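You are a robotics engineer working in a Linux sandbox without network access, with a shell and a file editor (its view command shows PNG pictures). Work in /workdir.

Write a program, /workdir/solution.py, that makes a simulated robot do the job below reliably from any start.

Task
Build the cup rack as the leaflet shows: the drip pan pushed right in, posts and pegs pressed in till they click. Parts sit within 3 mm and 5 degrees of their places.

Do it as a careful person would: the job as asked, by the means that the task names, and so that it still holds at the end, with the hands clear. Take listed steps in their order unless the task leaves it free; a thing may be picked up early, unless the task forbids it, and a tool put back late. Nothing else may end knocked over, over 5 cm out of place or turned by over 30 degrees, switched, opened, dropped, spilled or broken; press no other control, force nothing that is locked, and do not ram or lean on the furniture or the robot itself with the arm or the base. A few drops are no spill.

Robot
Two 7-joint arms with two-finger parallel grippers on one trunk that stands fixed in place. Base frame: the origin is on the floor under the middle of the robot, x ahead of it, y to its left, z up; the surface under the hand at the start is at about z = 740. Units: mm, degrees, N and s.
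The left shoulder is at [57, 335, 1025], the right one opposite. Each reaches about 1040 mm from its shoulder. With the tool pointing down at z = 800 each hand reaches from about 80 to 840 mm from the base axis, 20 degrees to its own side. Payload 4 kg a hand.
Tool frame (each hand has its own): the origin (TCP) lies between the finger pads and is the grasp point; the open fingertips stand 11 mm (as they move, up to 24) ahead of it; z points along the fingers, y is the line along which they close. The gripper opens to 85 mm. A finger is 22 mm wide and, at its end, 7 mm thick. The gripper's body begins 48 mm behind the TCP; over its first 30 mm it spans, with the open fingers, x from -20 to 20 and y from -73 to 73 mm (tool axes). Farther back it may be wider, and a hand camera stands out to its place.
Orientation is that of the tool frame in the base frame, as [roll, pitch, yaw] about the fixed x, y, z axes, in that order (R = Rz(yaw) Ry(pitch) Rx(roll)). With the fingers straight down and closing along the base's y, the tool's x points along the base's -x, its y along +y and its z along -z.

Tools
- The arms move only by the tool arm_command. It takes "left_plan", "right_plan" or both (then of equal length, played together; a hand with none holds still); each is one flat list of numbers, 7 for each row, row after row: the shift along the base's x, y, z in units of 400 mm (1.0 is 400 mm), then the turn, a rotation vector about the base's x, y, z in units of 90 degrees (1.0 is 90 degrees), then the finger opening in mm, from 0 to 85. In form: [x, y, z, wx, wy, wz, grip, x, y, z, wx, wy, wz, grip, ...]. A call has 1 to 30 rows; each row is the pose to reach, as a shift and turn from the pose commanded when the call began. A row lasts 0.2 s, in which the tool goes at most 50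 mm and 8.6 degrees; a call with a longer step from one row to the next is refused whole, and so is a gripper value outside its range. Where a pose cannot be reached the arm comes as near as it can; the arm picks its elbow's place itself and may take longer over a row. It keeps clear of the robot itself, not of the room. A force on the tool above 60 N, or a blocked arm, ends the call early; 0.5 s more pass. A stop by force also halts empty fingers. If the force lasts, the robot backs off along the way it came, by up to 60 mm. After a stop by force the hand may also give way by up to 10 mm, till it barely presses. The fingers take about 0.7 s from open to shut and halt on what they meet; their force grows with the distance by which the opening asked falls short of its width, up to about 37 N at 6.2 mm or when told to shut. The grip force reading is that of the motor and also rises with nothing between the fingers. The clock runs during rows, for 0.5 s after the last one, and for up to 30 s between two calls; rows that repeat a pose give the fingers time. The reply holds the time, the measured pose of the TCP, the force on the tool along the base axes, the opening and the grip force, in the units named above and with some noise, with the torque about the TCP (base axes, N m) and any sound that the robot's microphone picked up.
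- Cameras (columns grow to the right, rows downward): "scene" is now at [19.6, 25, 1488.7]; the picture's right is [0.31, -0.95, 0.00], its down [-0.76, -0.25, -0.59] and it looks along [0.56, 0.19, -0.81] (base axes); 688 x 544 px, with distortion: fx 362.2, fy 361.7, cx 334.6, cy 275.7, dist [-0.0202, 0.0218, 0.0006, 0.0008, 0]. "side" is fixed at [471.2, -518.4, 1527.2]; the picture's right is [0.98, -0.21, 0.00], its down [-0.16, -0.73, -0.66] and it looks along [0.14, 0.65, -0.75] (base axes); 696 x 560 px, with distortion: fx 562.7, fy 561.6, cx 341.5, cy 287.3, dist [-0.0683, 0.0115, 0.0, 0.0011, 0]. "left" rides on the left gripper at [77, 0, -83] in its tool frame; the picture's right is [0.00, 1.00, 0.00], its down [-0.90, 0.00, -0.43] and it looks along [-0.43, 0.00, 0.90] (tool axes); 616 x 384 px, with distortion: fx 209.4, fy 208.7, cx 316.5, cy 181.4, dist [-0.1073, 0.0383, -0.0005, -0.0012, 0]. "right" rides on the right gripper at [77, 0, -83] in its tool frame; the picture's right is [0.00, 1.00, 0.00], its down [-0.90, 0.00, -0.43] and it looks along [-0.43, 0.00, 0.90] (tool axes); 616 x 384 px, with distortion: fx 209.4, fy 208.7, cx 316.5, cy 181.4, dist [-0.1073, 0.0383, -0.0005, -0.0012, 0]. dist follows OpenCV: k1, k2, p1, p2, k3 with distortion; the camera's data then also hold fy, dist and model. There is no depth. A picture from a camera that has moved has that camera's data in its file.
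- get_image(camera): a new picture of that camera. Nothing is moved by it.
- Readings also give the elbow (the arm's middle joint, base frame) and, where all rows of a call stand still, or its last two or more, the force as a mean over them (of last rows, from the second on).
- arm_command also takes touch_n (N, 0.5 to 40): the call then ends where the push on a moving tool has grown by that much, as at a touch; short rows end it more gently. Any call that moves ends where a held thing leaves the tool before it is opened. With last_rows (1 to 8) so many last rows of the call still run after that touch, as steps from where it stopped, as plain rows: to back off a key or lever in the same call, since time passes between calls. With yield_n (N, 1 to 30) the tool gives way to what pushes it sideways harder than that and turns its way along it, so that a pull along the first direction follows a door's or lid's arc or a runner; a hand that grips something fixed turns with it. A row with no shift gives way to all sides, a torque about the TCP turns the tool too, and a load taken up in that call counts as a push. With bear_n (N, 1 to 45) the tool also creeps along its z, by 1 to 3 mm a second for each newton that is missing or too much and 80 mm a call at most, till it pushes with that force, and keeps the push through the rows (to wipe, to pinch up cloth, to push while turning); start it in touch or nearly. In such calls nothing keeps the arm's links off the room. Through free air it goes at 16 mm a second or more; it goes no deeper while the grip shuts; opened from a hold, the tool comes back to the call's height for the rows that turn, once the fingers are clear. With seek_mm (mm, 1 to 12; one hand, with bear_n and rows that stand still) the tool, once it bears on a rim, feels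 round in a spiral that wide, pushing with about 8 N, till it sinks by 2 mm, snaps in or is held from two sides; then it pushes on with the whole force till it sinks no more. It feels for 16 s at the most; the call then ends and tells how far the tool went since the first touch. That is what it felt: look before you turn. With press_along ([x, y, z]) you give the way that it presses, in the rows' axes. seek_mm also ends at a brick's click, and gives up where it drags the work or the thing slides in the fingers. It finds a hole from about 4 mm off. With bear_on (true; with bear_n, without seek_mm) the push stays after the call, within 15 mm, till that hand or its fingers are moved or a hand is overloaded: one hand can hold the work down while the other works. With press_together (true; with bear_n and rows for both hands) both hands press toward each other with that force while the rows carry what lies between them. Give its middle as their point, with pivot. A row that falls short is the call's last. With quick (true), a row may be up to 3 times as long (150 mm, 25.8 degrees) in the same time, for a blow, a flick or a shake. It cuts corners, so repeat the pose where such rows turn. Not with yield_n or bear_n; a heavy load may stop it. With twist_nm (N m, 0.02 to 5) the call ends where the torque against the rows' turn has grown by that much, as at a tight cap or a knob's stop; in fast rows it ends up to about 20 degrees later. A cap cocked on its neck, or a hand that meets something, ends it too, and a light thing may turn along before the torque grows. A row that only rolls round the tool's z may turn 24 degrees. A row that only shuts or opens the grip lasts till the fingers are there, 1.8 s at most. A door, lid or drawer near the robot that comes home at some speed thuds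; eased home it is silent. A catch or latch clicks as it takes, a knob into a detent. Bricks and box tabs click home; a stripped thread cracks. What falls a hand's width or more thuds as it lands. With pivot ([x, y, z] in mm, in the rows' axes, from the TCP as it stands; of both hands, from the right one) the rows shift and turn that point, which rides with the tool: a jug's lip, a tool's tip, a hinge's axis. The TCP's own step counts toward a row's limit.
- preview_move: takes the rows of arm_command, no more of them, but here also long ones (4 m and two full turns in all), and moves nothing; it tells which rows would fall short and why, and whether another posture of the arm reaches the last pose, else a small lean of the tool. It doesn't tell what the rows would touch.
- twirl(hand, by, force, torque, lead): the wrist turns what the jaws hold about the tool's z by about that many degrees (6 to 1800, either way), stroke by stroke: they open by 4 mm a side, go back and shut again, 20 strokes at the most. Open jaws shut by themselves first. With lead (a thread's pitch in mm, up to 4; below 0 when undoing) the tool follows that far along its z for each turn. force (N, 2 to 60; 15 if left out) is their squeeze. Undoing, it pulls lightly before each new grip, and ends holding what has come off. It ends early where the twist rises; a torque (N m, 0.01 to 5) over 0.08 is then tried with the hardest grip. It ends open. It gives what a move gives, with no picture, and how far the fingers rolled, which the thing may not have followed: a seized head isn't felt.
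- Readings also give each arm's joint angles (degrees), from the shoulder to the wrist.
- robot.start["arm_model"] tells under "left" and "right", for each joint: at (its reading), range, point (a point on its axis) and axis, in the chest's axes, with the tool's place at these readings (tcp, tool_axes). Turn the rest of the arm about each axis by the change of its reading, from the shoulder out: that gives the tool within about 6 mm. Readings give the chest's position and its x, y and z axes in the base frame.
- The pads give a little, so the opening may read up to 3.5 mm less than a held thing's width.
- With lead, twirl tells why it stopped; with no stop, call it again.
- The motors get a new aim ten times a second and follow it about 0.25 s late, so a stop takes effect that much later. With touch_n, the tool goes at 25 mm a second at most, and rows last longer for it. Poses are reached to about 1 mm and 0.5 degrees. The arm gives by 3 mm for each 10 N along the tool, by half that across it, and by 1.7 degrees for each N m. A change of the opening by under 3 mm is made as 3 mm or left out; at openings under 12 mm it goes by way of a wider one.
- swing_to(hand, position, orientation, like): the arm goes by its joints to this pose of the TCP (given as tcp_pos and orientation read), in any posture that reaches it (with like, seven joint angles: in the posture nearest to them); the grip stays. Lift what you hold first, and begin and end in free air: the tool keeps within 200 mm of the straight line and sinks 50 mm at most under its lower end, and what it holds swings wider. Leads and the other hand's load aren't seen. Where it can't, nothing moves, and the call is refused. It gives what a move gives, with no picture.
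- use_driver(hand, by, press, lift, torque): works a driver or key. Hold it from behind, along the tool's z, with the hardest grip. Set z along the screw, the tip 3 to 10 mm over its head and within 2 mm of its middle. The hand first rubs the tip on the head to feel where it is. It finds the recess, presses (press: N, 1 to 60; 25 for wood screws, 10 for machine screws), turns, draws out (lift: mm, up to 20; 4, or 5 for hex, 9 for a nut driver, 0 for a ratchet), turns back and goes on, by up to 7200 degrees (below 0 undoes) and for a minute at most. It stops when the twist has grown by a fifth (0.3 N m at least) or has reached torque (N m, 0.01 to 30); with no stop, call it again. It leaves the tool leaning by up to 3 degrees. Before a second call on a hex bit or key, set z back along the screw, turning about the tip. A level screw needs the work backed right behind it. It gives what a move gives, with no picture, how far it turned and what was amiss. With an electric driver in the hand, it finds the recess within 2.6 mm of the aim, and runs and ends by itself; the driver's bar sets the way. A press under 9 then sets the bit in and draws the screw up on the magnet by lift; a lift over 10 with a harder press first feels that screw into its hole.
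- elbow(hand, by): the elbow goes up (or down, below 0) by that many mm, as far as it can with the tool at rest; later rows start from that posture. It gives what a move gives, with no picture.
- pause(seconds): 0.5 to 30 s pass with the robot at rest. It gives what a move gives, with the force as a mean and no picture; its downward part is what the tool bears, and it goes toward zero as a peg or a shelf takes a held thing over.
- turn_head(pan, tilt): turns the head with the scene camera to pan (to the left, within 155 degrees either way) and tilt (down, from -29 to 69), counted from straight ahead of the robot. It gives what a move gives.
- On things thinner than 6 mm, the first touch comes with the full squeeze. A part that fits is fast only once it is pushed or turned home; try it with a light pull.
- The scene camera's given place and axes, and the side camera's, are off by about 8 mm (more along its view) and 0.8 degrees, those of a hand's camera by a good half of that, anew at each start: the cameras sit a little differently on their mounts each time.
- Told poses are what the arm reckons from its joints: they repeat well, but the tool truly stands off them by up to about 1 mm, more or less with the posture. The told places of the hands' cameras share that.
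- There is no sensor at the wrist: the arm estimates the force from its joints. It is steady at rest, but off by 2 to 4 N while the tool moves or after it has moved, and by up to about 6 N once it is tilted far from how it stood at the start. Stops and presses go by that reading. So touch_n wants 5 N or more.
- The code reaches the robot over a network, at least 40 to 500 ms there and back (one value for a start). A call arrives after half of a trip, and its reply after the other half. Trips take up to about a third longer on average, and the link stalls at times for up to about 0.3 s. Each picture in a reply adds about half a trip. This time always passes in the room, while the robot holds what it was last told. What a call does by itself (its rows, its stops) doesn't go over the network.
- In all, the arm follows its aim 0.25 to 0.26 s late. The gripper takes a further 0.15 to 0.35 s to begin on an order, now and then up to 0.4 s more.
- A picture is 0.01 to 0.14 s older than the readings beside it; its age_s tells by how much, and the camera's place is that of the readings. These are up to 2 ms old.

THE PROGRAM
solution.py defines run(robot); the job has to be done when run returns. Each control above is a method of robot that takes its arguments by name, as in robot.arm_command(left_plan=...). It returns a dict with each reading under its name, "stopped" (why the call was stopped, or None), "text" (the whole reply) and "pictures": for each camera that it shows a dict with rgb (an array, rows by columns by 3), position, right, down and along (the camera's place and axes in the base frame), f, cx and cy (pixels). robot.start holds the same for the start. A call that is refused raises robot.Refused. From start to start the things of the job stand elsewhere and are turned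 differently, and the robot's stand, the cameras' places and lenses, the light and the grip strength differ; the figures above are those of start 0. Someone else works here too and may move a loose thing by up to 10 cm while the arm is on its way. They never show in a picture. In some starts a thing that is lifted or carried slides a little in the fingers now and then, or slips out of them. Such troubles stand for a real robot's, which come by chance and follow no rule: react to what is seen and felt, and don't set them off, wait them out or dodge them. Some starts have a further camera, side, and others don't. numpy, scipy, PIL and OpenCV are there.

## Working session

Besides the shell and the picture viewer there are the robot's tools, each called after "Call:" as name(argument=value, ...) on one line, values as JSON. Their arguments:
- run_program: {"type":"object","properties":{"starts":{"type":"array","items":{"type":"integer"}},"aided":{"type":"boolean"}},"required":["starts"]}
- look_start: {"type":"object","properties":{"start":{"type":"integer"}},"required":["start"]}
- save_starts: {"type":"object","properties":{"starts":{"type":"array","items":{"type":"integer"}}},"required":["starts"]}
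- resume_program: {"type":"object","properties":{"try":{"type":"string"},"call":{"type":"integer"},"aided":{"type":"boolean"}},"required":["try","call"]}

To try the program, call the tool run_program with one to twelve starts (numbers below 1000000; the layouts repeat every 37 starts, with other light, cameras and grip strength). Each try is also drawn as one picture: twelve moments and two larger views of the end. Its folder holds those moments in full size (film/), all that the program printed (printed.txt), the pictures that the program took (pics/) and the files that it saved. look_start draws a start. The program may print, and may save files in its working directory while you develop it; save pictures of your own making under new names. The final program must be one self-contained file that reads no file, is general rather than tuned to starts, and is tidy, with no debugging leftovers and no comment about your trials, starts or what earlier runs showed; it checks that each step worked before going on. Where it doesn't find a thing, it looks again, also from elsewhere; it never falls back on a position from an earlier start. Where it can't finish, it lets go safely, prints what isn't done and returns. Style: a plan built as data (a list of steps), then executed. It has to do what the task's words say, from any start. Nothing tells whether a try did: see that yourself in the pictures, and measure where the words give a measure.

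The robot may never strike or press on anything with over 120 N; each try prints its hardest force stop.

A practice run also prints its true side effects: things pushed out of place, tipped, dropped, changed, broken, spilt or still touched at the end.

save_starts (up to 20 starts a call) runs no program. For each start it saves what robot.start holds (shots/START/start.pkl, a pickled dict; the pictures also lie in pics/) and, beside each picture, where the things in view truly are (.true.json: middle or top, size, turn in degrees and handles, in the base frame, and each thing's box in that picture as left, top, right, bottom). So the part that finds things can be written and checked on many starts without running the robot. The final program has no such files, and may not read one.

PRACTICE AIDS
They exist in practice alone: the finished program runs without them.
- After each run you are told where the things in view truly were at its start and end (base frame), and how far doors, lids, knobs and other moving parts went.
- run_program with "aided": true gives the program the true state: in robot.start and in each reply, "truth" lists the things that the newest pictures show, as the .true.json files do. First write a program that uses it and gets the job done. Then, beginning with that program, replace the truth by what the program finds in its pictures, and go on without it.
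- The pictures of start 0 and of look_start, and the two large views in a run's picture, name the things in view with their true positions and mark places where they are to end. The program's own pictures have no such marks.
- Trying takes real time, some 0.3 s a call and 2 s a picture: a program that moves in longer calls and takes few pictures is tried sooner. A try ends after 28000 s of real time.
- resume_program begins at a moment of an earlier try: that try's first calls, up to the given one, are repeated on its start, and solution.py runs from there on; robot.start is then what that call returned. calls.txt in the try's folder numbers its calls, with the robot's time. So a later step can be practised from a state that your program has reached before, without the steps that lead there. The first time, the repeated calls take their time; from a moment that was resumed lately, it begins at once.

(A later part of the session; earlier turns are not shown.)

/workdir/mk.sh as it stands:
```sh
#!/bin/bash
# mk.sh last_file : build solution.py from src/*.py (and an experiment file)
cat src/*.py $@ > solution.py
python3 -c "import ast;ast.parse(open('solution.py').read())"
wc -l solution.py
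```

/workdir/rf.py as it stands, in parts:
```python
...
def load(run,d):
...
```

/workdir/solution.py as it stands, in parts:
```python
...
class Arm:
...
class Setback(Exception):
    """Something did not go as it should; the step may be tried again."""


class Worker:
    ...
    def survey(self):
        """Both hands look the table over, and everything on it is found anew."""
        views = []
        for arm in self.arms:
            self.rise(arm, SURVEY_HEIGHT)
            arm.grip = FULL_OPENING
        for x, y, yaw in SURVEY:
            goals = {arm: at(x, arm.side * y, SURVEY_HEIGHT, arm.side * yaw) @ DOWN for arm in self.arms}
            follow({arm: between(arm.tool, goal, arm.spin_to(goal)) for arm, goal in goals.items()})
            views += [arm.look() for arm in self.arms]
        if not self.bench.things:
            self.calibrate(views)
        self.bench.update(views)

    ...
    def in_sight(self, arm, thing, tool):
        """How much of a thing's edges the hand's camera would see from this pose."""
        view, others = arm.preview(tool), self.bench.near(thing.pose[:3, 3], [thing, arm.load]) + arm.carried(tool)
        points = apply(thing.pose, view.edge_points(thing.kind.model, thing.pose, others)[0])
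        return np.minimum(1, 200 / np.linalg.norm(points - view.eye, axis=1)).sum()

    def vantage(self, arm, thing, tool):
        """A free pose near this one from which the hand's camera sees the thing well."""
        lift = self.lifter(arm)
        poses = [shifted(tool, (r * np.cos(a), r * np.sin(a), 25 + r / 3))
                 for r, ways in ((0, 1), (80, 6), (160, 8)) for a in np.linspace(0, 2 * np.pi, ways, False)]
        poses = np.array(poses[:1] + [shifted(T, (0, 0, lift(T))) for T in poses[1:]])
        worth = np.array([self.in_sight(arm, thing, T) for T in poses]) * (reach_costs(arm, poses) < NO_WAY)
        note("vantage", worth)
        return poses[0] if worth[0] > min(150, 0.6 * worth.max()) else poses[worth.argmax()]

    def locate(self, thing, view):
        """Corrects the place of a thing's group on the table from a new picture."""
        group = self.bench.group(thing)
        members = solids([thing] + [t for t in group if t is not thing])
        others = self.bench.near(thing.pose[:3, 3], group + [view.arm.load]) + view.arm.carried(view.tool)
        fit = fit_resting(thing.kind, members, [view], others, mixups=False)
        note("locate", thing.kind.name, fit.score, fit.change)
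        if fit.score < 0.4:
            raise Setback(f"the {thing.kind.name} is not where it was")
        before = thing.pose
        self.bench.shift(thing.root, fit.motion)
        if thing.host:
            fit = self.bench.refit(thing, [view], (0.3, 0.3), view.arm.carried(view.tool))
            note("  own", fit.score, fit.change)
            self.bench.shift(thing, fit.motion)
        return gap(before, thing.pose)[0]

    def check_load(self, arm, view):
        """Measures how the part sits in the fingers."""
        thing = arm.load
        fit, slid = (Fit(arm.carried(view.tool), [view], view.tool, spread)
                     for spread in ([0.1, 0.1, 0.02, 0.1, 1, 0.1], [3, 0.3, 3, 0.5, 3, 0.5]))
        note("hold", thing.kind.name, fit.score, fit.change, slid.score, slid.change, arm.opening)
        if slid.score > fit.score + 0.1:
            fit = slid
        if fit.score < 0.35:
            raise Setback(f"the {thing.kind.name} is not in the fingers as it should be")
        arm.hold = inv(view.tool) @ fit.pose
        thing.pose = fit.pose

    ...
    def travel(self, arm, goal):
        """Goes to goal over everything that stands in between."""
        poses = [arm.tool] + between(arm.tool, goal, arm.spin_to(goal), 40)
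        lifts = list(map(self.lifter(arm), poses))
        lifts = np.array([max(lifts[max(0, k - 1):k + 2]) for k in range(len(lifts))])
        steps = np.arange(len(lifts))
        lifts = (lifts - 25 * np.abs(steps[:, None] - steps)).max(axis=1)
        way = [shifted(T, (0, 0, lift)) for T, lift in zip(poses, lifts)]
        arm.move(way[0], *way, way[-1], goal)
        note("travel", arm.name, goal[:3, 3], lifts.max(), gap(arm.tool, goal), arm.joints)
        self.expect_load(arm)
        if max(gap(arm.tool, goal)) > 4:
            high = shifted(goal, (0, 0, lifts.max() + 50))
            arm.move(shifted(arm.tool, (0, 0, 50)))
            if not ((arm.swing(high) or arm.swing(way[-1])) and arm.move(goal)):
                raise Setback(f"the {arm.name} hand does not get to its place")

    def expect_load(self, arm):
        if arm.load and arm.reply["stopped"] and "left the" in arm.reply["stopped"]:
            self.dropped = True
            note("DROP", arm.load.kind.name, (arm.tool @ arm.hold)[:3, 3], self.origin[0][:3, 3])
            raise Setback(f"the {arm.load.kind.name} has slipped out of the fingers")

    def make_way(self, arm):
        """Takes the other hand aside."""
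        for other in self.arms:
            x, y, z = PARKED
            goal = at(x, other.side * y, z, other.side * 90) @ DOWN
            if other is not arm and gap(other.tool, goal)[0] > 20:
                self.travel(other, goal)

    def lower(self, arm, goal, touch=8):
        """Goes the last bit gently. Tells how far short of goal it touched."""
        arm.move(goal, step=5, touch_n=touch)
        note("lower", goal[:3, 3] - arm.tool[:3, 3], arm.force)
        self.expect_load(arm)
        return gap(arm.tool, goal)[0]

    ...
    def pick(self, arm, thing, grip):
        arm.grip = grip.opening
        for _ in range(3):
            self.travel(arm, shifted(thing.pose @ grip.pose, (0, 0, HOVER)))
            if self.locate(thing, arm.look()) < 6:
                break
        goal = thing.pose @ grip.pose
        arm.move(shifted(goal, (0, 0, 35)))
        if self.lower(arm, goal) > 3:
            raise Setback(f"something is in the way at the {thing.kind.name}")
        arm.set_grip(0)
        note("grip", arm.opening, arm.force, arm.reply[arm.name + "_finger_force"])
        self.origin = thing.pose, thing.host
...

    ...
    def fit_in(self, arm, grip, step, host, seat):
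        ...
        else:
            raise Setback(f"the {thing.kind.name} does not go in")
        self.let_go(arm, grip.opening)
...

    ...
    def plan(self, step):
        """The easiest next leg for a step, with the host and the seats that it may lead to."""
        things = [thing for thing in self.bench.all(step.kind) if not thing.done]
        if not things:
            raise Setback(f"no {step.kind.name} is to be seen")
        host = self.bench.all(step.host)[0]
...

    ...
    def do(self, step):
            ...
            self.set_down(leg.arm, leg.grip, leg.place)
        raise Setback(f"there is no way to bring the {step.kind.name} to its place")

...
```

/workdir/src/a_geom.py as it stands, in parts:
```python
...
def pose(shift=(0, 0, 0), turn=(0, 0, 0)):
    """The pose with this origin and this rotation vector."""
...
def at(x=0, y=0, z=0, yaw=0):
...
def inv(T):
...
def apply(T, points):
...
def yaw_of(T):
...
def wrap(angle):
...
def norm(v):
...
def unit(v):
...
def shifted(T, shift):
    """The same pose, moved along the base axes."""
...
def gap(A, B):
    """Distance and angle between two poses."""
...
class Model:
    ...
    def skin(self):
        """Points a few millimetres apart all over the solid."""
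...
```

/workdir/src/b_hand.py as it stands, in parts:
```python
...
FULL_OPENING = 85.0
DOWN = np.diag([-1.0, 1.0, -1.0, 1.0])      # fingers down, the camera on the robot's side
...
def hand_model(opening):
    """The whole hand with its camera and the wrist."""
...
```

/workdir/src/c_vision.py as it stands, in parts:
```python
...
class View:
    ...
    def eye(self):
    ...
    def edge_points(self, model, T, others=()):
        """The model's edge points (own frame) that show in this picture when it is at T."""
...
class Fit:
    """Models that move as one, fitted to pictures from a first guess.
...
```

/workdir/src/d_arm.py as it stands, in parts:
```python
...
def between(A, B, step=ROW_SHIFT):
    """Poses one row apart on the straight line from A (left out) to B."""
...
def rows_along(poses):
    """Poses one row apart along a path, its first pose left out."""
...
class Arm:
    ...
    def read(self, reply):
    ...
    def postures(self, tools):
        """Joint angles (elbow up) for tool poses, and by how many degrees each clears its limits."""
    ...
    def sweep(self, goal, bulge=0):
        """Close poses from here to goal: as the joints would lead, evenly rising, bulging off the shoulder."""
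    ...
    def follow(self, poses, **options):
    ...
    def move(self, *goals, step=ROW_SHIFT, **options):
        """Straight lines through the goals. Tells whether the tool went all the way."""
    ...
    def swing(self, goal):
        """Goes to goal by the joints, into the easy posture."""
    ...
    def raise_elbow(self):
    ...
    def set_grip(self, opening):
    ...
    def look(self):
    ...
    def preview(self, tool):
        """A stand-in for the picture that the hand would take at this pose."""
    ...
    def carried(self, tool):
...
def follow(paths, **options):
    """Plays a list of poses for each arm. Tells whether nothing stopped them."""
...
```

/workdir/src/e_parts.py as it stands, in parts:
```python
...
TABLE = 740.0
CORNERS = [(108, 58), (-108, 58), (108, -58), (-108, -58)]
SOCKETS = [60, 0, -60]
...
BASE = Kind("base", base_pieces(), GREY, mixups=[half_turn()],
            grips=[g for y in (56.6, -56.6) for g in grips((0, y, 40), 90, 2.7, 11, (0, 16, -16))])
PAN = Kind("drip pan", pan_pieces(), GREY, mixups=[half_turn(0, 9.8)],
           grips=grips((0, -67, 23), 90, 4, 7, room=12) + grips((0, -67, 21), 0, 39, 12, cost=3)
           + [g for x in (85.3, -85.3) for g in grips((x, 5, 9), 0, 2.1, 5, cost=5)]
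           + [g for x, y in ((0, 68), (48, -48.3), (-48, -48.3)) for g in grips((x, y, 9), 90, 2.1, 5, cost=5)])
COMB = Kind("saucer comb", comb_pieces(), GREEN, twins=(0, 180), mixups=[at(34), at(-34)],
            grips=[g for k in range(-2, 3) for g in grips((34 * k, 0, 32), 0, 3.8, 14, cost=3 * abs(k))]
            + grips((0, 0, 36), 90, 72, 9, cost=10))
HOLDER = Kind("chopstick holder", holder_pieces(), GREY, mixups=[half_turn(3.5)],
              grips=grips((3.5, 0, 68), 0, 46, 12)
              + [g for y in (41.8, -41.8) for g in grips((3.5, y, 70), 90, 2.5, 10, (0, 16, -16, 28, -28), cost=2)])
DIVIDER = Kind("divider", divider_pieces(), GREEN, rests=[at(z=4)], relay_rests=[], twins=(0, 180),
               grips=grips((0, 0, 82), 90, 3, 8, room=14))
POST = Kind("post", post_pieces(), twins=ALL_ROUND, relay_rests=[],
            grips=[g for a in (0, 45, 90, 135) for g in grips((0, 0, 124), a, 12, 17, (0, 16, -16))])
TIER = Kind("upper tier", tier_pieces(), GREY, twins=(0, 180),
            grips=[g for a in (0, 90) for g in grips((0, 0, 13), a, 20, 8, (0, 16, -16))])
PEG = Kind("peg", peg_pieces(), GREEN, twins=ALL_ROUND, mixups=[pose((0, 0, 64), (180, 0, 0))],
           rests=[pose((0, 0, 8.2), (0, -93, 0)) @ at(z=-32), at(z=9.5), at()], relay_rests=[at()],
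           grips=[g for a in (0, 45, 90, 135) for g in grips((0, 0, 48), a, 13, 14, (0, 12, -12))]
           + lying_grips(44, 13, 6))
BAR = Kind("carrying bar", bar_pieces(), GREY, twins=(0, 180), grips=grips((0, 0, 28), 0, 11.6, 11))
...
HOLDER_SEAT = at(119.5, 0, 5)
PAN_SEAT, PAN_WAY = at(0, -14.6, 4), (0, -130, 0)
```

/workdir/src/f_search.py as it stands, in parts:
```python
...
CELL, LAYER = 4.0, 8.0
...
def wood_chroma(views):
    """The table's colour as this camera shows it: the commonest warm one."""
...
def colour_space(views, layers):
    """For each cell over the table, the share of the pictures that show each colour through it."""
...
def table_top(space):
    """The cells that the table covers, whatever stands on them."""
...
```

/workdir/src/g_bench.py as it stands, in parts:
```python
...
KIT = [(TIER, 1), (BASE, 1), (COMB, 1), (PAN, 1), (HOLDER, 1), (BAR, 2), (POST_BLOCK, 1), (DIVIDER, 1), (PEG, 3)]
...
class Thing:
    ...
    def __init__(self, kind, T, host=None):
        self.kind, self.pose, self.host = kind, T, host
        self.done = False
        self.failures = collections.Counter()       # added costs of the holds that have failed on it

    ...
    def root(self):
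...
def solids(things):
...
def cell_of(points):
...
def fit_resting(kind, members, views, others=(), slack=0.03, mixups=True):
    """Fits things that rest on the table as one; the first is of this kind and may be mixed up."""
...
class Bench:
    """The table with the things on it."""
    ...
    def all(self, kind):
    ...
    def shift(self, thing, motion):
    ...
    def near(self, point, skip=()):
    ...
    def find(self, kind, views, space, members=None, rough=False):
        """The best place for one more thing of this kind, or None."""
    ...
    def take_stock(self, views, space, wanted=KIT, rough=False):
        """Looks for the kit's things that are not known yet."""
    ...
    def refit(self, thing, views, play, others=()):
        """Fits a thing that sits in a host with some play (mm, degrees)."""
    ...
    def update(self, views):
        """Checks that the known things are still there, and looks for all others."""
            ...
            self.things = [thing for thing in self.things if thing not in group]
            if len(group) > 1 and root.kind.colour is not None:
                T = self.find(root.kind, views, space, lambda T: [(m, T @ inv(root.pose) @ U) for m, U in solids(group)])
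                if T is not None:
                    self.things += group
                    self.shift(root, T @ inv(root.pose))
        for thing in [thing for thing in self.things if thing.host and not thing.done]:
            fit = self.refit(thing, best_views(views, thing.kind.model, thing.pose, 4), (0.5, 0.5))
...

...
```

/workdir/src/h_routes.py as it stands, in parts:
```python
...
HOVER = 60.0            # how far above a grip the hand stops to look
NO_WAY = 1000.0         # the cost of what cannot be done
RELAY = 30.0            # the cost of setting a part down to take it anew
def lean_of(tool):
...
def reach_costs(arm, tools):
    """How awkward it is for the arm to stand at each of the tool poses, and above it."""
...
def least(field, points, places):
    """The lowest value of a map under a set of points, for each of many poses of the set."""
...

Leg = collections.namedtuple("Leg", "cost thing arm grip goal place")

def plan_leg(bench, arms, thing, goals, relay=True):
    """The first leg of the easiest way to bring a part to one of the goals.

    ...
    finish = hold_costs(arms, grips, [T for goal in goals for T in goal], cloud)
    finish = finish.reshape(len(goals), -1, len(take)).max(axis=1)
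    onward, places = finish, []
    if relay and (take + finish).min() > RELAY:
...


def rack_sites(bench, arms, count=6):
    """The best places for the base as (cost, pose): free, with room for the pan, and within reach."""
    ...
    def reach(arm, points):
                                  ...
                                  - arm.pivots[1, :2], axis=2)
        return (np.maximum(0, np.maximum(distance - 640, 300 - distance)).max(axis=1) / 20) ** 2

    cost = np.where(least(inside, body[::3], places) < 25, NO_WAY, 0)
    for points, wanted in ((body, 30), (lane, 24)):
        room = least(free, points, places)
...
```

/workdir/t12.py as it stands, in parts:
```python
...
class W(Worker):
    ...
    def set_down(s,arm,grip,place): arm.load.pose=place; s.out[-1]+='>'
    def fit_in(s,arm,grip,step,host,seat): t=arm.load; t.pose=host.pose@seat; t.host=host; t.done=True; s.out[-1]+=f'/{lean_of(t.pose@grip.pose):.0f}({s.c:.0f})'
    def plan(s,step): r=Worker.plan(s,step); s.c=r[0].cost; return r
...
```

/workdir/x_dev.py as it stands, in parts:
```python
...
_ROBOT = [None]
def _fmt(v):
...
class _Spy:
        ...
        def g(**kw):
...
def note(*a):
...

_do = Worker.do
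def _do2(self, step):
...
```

```bash
cd /workdir && python3 - <<'EOF'
p='src/g_bench.py'; s=open(p).read()
s=s.replace('''        self.done = False
''','''        self.step = None                            # the step of the plan that it fills
        self.way_out = np.array([0, 0, 36.0])       # the shift that frees it, in its own frame if it has a host
''')
s=s.replace('''            if len(group) > 1 and root.kind.colour is not None:
                T = self.find(root.kind, views, space, lambda T: [(m, T @ inv(root.pose) @ U) for m, U in solids(group)])
                if T is not None:
                    self.things += group
                    self.shift(root, T @ inv(root.pose))
''','''            if len(group) > 1 and root.kind.colour is not None:
                T = self.find(root.kind, views, space, lambda T: [(m, T @ inv(root.pose) @ U) for m, U in solids(group)])
                self.things += group
                if T is not None:
                    self.shift(root, T @ inv(root.pose))
''')
s=s.replace("if thing.host and not thing.done]","if thing.host and not thing.step]")
open(p,'w').write(s)

p='src/h_routes.py'; s=open(p).read()
s=s.replace('''    finish = finish.reshape(len(goals), -1, len(take)).max(axis=1)
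''','''    finish = finish.reshape(len(goals), -1, len(take)).max(axis=1) + [0 if g.firm else 3 * RELAY for g in grips * 2]
''')
s=s.replace('''Leg = collections''','''def lift_needed(arm, poses, heights, margin):
    """How much higher than each pose the hand, with its load, must be to keep a margin from everything."""
    body = [(hand_model(max(arm.opening, arm.grip)), np.eye(4))] + arm.carried(np.eye(4))
    points = np.vstack([apply(T, model.skin[::2]) for model, T in body])
    points = points[(poses[:, 2, :3] @ points.T + poses[:, 2, 3:]).min(axis=0) < TABLE + heights.max() + margin]
    points = points @ poses[:, :3, :3].transpose(0, 2, 1) + poses[:, None, :3, 3]
    grown = cv2.dilate(heights, np.ones((2 * round(0.7 * margin / CELL) + 1,) * 2))
    return (TABLE + margin + grown[cell_of(points)] - points[..., 2]).max(axis=1, initial=0)


def plan_path(arm, goal, heights):
    """Poses that lead to goal over everything in between, within the arm's reach and no higher than need be."""
    best = NO_WAY * 100, None
    for margin, bulge in ((m, b) for m in (25, 12) for b in (0, -70, -150, 70)):
        poses = arm.sweep(goal, bulge)
        gone = np.cumsum([0] + [max(4, gap(A, B)[0]) for A, B in zip(poses, poses[1:])])
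        to_go = gone[-1] - gone
        lifts = np.where(np.minimum(gone, to_go) < 40, *(lift_needed(arm, poses, heights, m) for m in (10, margin)))
        lifts = np.maximum(lifts, goal[2, 3] - poses[:, 2, 3] - np.maximum(0, to_go - 130))
        lifts = (lifts - np.maximum(0, np.abs(gone[:, None] - gone) - 16)).max(axis=1)
        poses[:, 2, 3] += lifts
        strain = max(0, 4 - arm.postures(poses[::2])[1].min())
        cost = 30 * strain + np.trapezoid(lifts, gone) / 200 + gone[-1] / 20 + abs(bulge) / 10 + 5 * (25 - margin)
        if cost < best[0]:
            best = cost, [arm.tool, *poses, goal]
        if strain == 0 and lifts.max() < 30 or best[0] < 100 and bulge > 0:
            break
    note("   path", best[0], max(T[2, 3] for T in best[1]))
    return best[1]


Leg = collections''')
s=s.replace('''    cost = np.where(least(inside, body[::3], places) < 25, NO_WAY, 0)
''','''    edge = least(inside, body[::3], places)
    cost = np.where(edge < 25, NO_WAY, np.maximum(0, 100 - edge) ** 2 / 400)
''')
s=s.replace("distance - 640, 300 - distance","distance - 660, 320 - distance")
open(p,'w').write(s)
EOF
cat > src/i_work.py <<'EOF'

# ----------------------------------------------------------------------------
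# Looking, fetching and fitting
# ----------------------------------------------------------------------------

# Where the left hand looks down from (x, y, yaw); the right one mirrors it.
SURVEY = [(380, 230, 0), (620, 280, 0), (660, 250, 90), (600, 540, 90), (690, 300, 180), (600, 560, 270),
          (580, 220, 270)]
SURVEY_HEIGHT = 1010.0
PARKED = (440, 620, 1040)


class Setback(Exception):
    """Something did not go as it should; the step may be tried again."""


class Worker:
    def __init__(self, robot):
        self.robot = robot
        self.arms = [Arm(robot, name) for name in ("left", "right")]
        self.bench = Bench()
        self.origin = None      # pose and host of the part in hand, before it was taken

    # Looking

    def survey(self):
        """Both hands look the table over, and everything on it is found anew."""
        views = []
        for arm in self.arms:
            if arm.tool[2, 3] < SURVEY_HEIGHT - 20:
                x, y, yaw = SURVEY[0]
                self.travel(arm, at(x, arm.side * y, SURVEY_HEIGHT, yaw) @ DOWN)
        for x, y, yaw in SURVEY:
            paths = {}
            for arm in self.arms:
                arm.grip = FULL_OPENING
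                paths[arm] = rows_along(arm.sweep(at(x, arm.side * y, SURVEY_HEIGHT, arm.side * yaw) @ DOWN))
            follow(paths)
            views += [arm.look() for arm in self.arms]
        if not self.bench.things:
            self.calibrate(views)
        self.bench.update(views)
        return views

    def calibrate(self, views):
        for arm in self.arms:
            arm.wood = wood_chroma([view for view in views if view.arm is arm])
        rough, space = Bench(), colour_space(views, 12)
        rough.top = table_top(space)
        rough.take_stock(views, space, KIT[:5], rough=True)
        if rough.things:
            calibrate(views, solids(rough.things))

    def in_sight(self, arm, thing, tool):
        """How much of a thing's edges the hand's camera would see from this pose."""
        view, others = arm.preview(tool), self.bench.near(thing.pose[:3, 3], [thing, arm.load]) + arm.carried(tool)
        points = apply(thing.pose, view.edge_points(thing.kind.model, thing.pose, others)[0])
        return np.minimum(1, 200 / np.linalg.norm(points - view.eye, axis=1)).sum()

    def vantage(self, arm, thing, tool):
        """A free pose near this one from which the hand's camera sees the thing well."""
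        poses = np.array([shifted(tool, (r * np.cos(a), r * np.sin(a), 25 + r / 3))
                          for r, ways in ((0, 1), (80, 6), (160, 8)) for a in np.linspace(0, 2 * np.pi, ways, False)])
        poses[1:, 2, 3] += lift_needed(arm, poses[1:], self.bench.heights([arm.load]), 25)
        worth = np.array([self.in_sight(arm, thing, T) for T in poses]) * (reach_costs(arm, poses) < NO_WAY)
        note("vantage", worth[0], worth.max())
        return poses[0] if worth[0] >= min(150, 0.6 * worth.max()) else poses[worth.argmax()]

    def locate(self, thing, view):
        """Corrects the place of a thing's group on the table from a new picture."""
        group = self.bench.group(thing)
        members = solids([thing] + [t for t in group if t is not thing])
        others = self.bench.near(thing.pose[:3, 3], group + [view.arm.load]) + view.arm.carried(view.tool)
        fit = fit_resting(thing.kind, members, [view], others, mixups=False)
        note("locate", thing.kind.name, fit.score, fit.change)
        if fit.score < 0.4:
            raise Setback(f"the {thing.kind.name} is not where it was")
        before = thing.pose
        self.bench.shift(thing.root, fit.motion)
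        if thing.host:
            fit = self.bench.refit(thing, [view], (0.3, 0.3), view.arm.carried(view.tool))
            note("  own", fit.score, fit.change)
            self.bench.shift(thing, fit.motion)
        return gap(before, thing.pose)[0]

    def check_load(self, arm, view):
        """Measures how the part sits in the fingers."""
        thing = arm.load
        fit, slid = (Fit(arm.carried(view.tool), [view], view.tool, spread)
                     for spread in ([0.1, 0.1, 0.02, 0.1, 1, 0.1], [3, 0.3, 3, 0.5, 3, 0.5]))
        note("hold", thing.kind.name, fit.score, fit.change, slid.score, slid.change, arm.opening)
        if slid.score > fit.score + 0.1:
            fit = slid
        if fit.score < 0.35:
            raise Setback(f"the {thing.kind.name} is not in the fingers as it should be")
        arm.hold = inv(view.tool) @ fit.pose
        self.bench.shift(thing, fit.pose @ inv(thing.pose))

    # Moving

    def travel(self, arm, goal):
        """Goes to goal over everything that stands in between."""
        heights = self.bench.heights([arm.load])
        for attempt in range(3):
            arm.raise_elbow()
            if attempt == 2:
                arm.swing(shifted(arm.tool, (0, 0, 50)))
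            arm.follow(rows_along(plan_path(arm, goal, heights)))
            note("travel", arm.name, goal[:3, 3], gap(arm.tool, goal), arm.joints)
            self.expect_load(arm)
            if max(gap(arm.tool, goal)) < 4:
                return
            if arm.reply["stopped"]:
                break
        raise Setback(f"the {arm.name} hand does not get to its place")

    def expect_load(self, arm):
        if arm.load and arm.slipped:
            note("DROP", arm.load.kind.name, (arm.tool @ arm.hold)[:3, 3], self.origin[0][:3, 3])
            raise Setback(f"the {arm.load.kind.name} has slipped out of the fingers")

    def make_way(self, arm=None):
        """Takes the other hand aside."""
        for other in self.arms:
            x, y, z = PARKED
            goal = at(x, other.side * y, z, other.side * 90) @ DOWN
            if other is not arm and gap(other.tool, goal)[0] > 20:
                self.travel(other, goal)

    def lower(self, arm, goal, touch=8):
        """Goes the last bit gently. Tells how far short of goal it touched."""
        way = goal[:3, 3] - arm.tool[:3, 3]
        nearly = shifted(goal, -unit(way) * min(6, norm(way) / 2))
        arm.follow(between(arm.tool, nearly, 5) + between(nearly, goal, 2), touch_n=touch)
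        note("lower", goal[:3, 3] - arm.tool[:3, 3], arm.force)
        self.expect_load(arm)
        return (goal - arm.tool)[:3, 3] @ unit(way)

    # Handling

    def pick(self, arm, thing, grip):
        arm.grip = grip.opening
        for _ in range(3):
            self.travel(arm, shifted(thing.pose @ grip.pose, (0, 0, HOVER)))
            if self.locate(thing, arm.look()) < 6:
                break
        goal = thing.pose @ grip.pose
        arm.move(shifted(goal, (0, 0, 35)))
        thing.failures[arm, grip] += 10
        if self.lower(arm, goal) > 3:
            raise Setback(f"something is in the way at the {thing.kind.name}")
        arm.set_grip(0)
        note("grip", arm.opening, arm.force, arm.reply[arm.name + "_finger_force"])
        way_out = thing.pose[:3, :3] @ thing.way_out if thing.host else (0, 0, 36)
        self.origin = thing.pose, thing.host
        arm.load, arm.hold, thing.host, arm.slipped = thing, inv(grip.pose), None, False
        arm.move(shifted(arm.tool, way_out), step=12)
        self.expect_load(arm)
        self.check_load(arm, arm.look())

    def let_go(self, arm, opening, place, host=None):
        thing, arm.load = arm.load, None
        self.bench.shift(thing, place @ inv(thing.pose))
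        thing.host = host
        arm.set_grip(opening)
        arm.move(shifted(arm.tool, (0, 0, HOVER)), step=15)

    def set_down(self, arm, grip, place):
        thing = arm.load
        self.travel(arm, shifted(place @ inv(arm.hold), (0, 0, 25)))
        self.check_load(arm, arm.look())
        self.lower(arm, shifted(place @ inv(arm.hold), (0, 0, -1)), 5)
        self.let_go(arm, grip.opening, place)
        self.locate(thing, arm.look())

    def fit_in(self, arm, grip, step, host, seat):
        thing, depth = arm.load, norm(step.way)

        def tool_at(out):
            """The tool's pose with the part this far out from the seat."""
            return host.pose @ pose(out * unit(step.way)) @ seat @ inv(arm.hold)

        self.travel(arm, self.vantage(arm, host, tool_at(depth)))
        view = arm.look()
        self.check_load(arm, view)
        self.locate(host, view)
        if gap(arm.tool, tool_at(depth))[0] > 40:
            self.travel(arm, shifted(tool_at(depth), (0, 0, 25)))
        arm.clicked = False
        for _ in range(3):
            self.lower(arm, tool_at(depth))
            view = arm.look()
            self.check_load(arm, view)
            if self.in_sight(arm, host, view.tool) > 100:
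                self.locate(host, view)
            arm.move(tool_at(depth))
            inward = -host.pose[:3, :3] @ unit(step.way)
            if self.lower(arm, tool_at(-step.beyond)) > 7 + step.beyond and not arm.clicked:
                arm.follow([arm.tool] * 3, bear_n=max(8, step.press), seek_mm=4, press_along=inward.tolist())
            if step.press:
                arm.follow([arm.tool] * 8, bear_n=step.press, press_along=inward.tolist())
            short = (tool_at(0) - arm.tool)[:3, 3] @ inward
            note("press", short, tool_at(0)[:3, 3] - arm.tool[:3, 3], arm.force, arm.clicked)
            if short < 4 and step.clicks and not arm.clicked:
                arm.follow([arm.tool] * 10, bear_n=42, press_along=inward.tolist())
                note("press harder", arm.force, arm.clicked)
            self.expect_load(arm)
            if arm.clicked or short < 3 and not step.clicks:
                break
            arm.move(shifted(arm.tool, -inward * (depth - short)), step=10)
        else:
            raise Setback(f"the {thing.kind.name} does not go in")
        self.let_go(arm, grip.opening, host.pose @ seat, host)
        thing.way_out, thing.step = seat[:3, :3].T @ step.way, step
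        view = arm.look()
        self.locate(host, view)
        fit = self.bench.refit(thing, [view], (1, 1))
        note("seated", fit.score, fit.change)
        if thing.kind is HOLDER:
            thing.pose = fit.pose

    def recover(self):
        """Empties the hands and takes them up."""
        for arm in self.arms:
            if arm.load:
                place, host = self.origin
                if not arm.slipped:
                    self.travel(arm, shifted(place @ inv(arm.hold), (0, 0, 36)))
                    self.lower(arm, place @ inv(arm.hold), 5)
                self.let_go(arm, min(FULL_OPENING, arm.opening + 16), place, host)

    # Steps

    def is_done(self, step):
        return any(thing.step is step for thing in self.bench.things)

    def plan(self, step):
        """The easiest next leg for a step, with the host and the seats that it may lead to."""
        things = [thing for thing in self.bench.all(step.kind) if not thing.step]
        if not things:
            raise Setback(f"no {step.kind.name} is to be seen")
        host = self.bench.all(step.host)[0]
        seats = [step.seat @ twin for twin in step.kind.twins]
        goals = [[host.pose @ pose(step.way) @ seat, host.pose @ seat] for seat in seats]
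        legs = [plan_leg(self.bench, self.arms, thing, goals, relay=False) for thing in things]
        if min(leg.cost for leg in legs) > RELAY:
            legs = [plan_leg(self.bench, self.arms, thing, goals) for thing in things]
        return min(legs, key=lambda leg: leg.cost), host, seats

    def place_base(self, step):
        if not self.bench.all(BASE):
            raise Setback("no base is to be seen")
        base = self.bench.all(BASE)[0]
        sites = rack_sites(self.bench, self.arms)
        legs = [(cost, site, plan_leg(self.bench, self.arms, base, [[site]], relay=False)) for cost, site in sites]
        cost, site, leg = min(legs, key=lambda entry: entry[0] + entry[2].cost)
        note("site", cost, site[:2, 3], yaw_of(site), leg.cost, leg.arm.name)
        if gap(site, base.pose)[0] > 0.1:
            self.make_way(leg.arm)
            self.pick(leg.arm, base, leg.grip)
            self.set_down(leg.arm, leg.grip, site)
        base.step = step

    def do(self, step):
        if step.host is None:
            return self.place_base(step)
        for _ in range(4):
            leg, host, seats = self.plan(step)
            note("leg", step.kind.name, leg.cost, leg.arm.name, leg.grip.pose[:3, 3], lean_of(leg.thing.pose @ leg.grip.pose), leg.goal)
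            if leg.cost >= NO_WAY:
                break
            self.make_way(leg.arm)
            self.pick(leg.arm, leg.thing, leg.grip)
            if leg.place is None:
                return self.fit_in(leg.arm, leg.grip, step, host, seats[leg.goal])
            self.set_down(leg.arm, leg.grip, leg.place)
            leg.thing.failures.clear()
        raise Setback(f"there is no way to bring the {step.kind.name} to its place")
EOF
cat > src/j_plan.py <<'EOF'

# ----------------------------------------------------------------------------
# The plan, in the leaflet's order
# ----------------------------------------------------------------------------

# seat: the part's pose in its host. way: from the seat to where it enters. beyond: how far past
# the seat the hand aims. press: with how many newtons it then bears. clicks: a click must be heard.
Step = collections.namedtuple("Step", "kind host seat way beyond press clicks", defaults=(None,) * 3 + (0, 0, False))

PLAN = [
    Step(BASE),
    Step(PAN, BASE, PAN_SEAT, PAN_WAY, beyond=3),
    Step(COMB, BASE, at(0, 0, 28), (0, 0, 33), beyond=0.5),
    Step(HOLDER, BASE, HOLDER_SEAT, (0, 0, 27), beyond=0.5),
    Step(DIVIDER, HOLDER, at(3.5, 0, 4), (0, 0, 82)),
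    *[Step(POST, BASE, at(x, y, 36), (0, 0, 26), press=30, clicks=True) for x, y in CORNERS],
    Step(TIER, BASE, at(0, 0, 141), (0, 0, 45), press=10),
    *[Step(PEG, TIER, at(x, 0, 5.5), (0, 0, 20), press=25, clicks=True) for x in SOCKETS],
    *[Step(BAR, TIER, at(x, 0, 24), (0, 0, 21), press=20) for x in (108, -108)],
]
ROUNDS = 6


def run(robot):
    worker = Worker(robot)
    for _ in range(ROUNDS):
        try:
            worker.recover()
            worker.survey()
            if all(map(worker.is_done, PLAN)):
                break
            for step in PLAN:
                if not worker.is_done(step):
                    worker.do(step)
        except (Setback, robot.Refused) as setback:
            note("SETBACK", setback)
    worker.recover()
    worker.make_way()
    for step in PLAN:
        if not worker.is_done(step):
            print(f"Not done: {step.kind.name}")
EOF
python3 - <<'EOF'
p='/workdir/x_dev.py'; s=open(p).read()
a=s.index('_do = Worker.do')
s=s[:a]+'''_TRUE = {"cup rack base": BASE, "drip pan": PAN, "saucer comb": COMB, "chopstick holder": HOLDER, "divider": DIVIDER, "rack post": POST,
         "upper tier": TIER, "cup peg": PEG, "carrying bar": BAR}
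def _truths(kind):
    tr = getattr(_ROBOT[0], "truth", None) or []
    tr = tr["things"] if isinstance(tr, dict) else tr
    return [t for t in tr if _TRUE.get(t["name"]) is kind and "centre" in t]
def _miss(thing):
    ts = _truths(thing.kind)
    if not ts: return ""
    m = thing.kind.model.middle * ([1, 0, 1] if thing.kind in (BASE, PAN) else 1)
    c = apply(thing.pose, m); t = min(ts, key=lambda t: norm(c - t["centre"]))
    return f"true-est {_fmt(np.array(t['centre']) - c)} tilt {t['tilt']}/{np.degrees(np.arccos(np.clip(thing.pose[2,2],-1,1))):.1f}" + ("" if len(thing.kind.twins) > 2 else f" yaw {wrap(2*(t['yaw']-yaw_of(thing.pose)))/2:.1f}")
_cl = Worker.check_load
def _cl2(self, arm, view):
    try: _cl(self, arm, view)
    finally:
        m = _miss(arm.load)
        if m: note("     ", m)
Worker.check_load = _cl2
_do = Worker.do
def _do2(self, step):
    _do(self, step)
    me = [t for t in self.bench.things if t.step is step][0]
    if _truths(me.kind): note("   DONE", me.kind.name, _miss(me), "| host", me.host and _miss(me.host))
    else: note("   DONE", me.kind.name)
Worker.do = _do2
'''
open(p,'w').write(s)
p='/workdir/t12.py'; s=open(p).read()
s=s.replace("t.done=True","t.step=step")
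open(p,'w').write(s)
EOF
./mk.sh x_dev.py; python3 -c "import numpy; print(numpy.__version__)"; (timeout 500 python3 t12.py 0 1 2 3 4 5 > v/o1.txt 2>&1 &  timeout 500 python3 t12.py 7 16 21 23 35 36 > v/o2.txt 2>&1; wait; cat v/o1.txt v/o2.txt)
```

```text
1675 solution.py
2.3.5
0 35s base:l16> pan:r16> pan:r16/16(7) comb:l16/16(18) hold:r0/0(4) divi:r16/16(5) post:l0/0(0) post:l16/16(1) post:r0/0(0) post:r16/16(1) tier:l0/0(0) peg:l48> peg:l0/0(0) peg:r35> peg:l0/0(0) peg:r35> peg:l0/0(0) bar:l0/0(0) FAIL there is no way to bring the carrying bar to its place
1 19s base:l16> pan:r0> pan:r16/16(7) comb:l16/16(4) hold:r28/28(21) divi:l16/16(5) post:l0/0(0) post:r0/0(0) post:r16/16(1) post:r0/0(0) tier:l16/16(1) FAIL there is no way to bring the peg to its place
2 25s base:l16> pan:r16> pan:l16/16(7) comb:l0/0(0) hold:r0/0(5) divi:l16/16(5) post:r0/0(0) post:r0/0(0) post:r0/0(0) post:r16/16(1) tier:l0/0(0) peg:r0/0(0) peg:l35> peg:l0/0(0) peg:l35> peg:l0/0(0) bar:l16/16(1) bar:r32/32(20)
3 22s base:l16> pan:r16> pan:l0/0(16) comb:l16/16(1) hold:r16/16(8) divi:l16/16(6) post:l16/16(1) post:r0/0(0) post:r16/16(2) post:r0/0(0) tier:l0/0(0) peg:r12/12(0) peg:r35> peg:r0/0(0) FAIL there is no way to bring the peg to its place
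4 27s base:l16> pan:r0/0(34) comb:l16/16(29) hold:r16/16(29) divi:l16/16(5) post:r0/0(0) post:r0/0(0) post:r16/16(1) post:r0/0(0) tier:l0/0(0) peg:r35> peg:l12/12(0) FAIL there is no way to bring the peg to its place
5 37s base:r16> pan:r16> pan:r16/16(7) comb:l32/32(45) hold:r16/16(5) divi:l16/16(5) post:r0/0(0) post:r0/0(0) post:r0/0(0) post:r0/0(0) tier:l0/0(0) peg:r48> peg:r0/0(0) peg:r48> peg:r0/0(0) peg:r35> peg:l0/0(0) bar:r16/16(1) bar:l16/16(2)
7 31s base:l16> pan:l16> pan:r16/16(43) comb:l0/0(2) hold:r16/16(1) divi:r16/16(5) post:r0/0(0) post:l16/16(1) post:r0/0(0) post:r16/16(4) tier:l0/0(0) peg:l48> peg:r0/0(0) peg:r48> peg:l0/0(0) FAIL there is no way to bring the peg to its place
16 18s base:l16> pan:l16> pan:l0/0(17) comb:l16/16(1) hold:r0/0(0) divi:l16/16(5) post:r0/0(0) post:r0/0(0) post:r16/16(1) post:r0/0(0) tier:l0/0(0) FAIL there is no way to bring the peg to its place
21 29s base:l16> pan:r16> pan:r0/0(18) comb:l16/16(2) hold:r16> hold:l0/0(0) divi:l16/16(5) post:l0/0(0) post:r0/0(0) post:l16/16(1) post:r0/0(0) tier:l0/0(0) peg:l35> peg:r0/0(0) peg:l61> peg:r0/0(0) FAIL there is no way to bring the peg to its place
23 20s base:l16> pan:r32> pan:r0/0(16) comb:l0/0(7) hold:l0/0(0) divi:l16/16(5) post:l0/0(0) post:l16/16(1) post:r0/0(0) post:r0/0(0) tier:l0/0(0) peg:l0/0(0) peg:r35> peg:l0/0(0) FAIL there is no way to bring the peg to its place
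35 23s base:l16> pan:r16/16(7) comb:l16/16(5) hold:r0/0(0) divi:l16/16(5) post:r0/0(0) post:r0/0(0) post:r0/0(0) post:r0/0(0) tier:l0/0(0) peg:r35> peg:l0/0(0) FAIL there is no way to bring the peg to its place
36 26s base:l16> pan:l32> pan:r16/16(7) comb:l16/16(1) hold:r0/0(1) divi:l16/16(5) post:l0/0(0) post:l0/0(0) post:r0/0(0) post:r16/16(1) tier:l0/0(0) peg:r35> peg:r0/0(0) FAIL there is no way to bring the peg to its place
```

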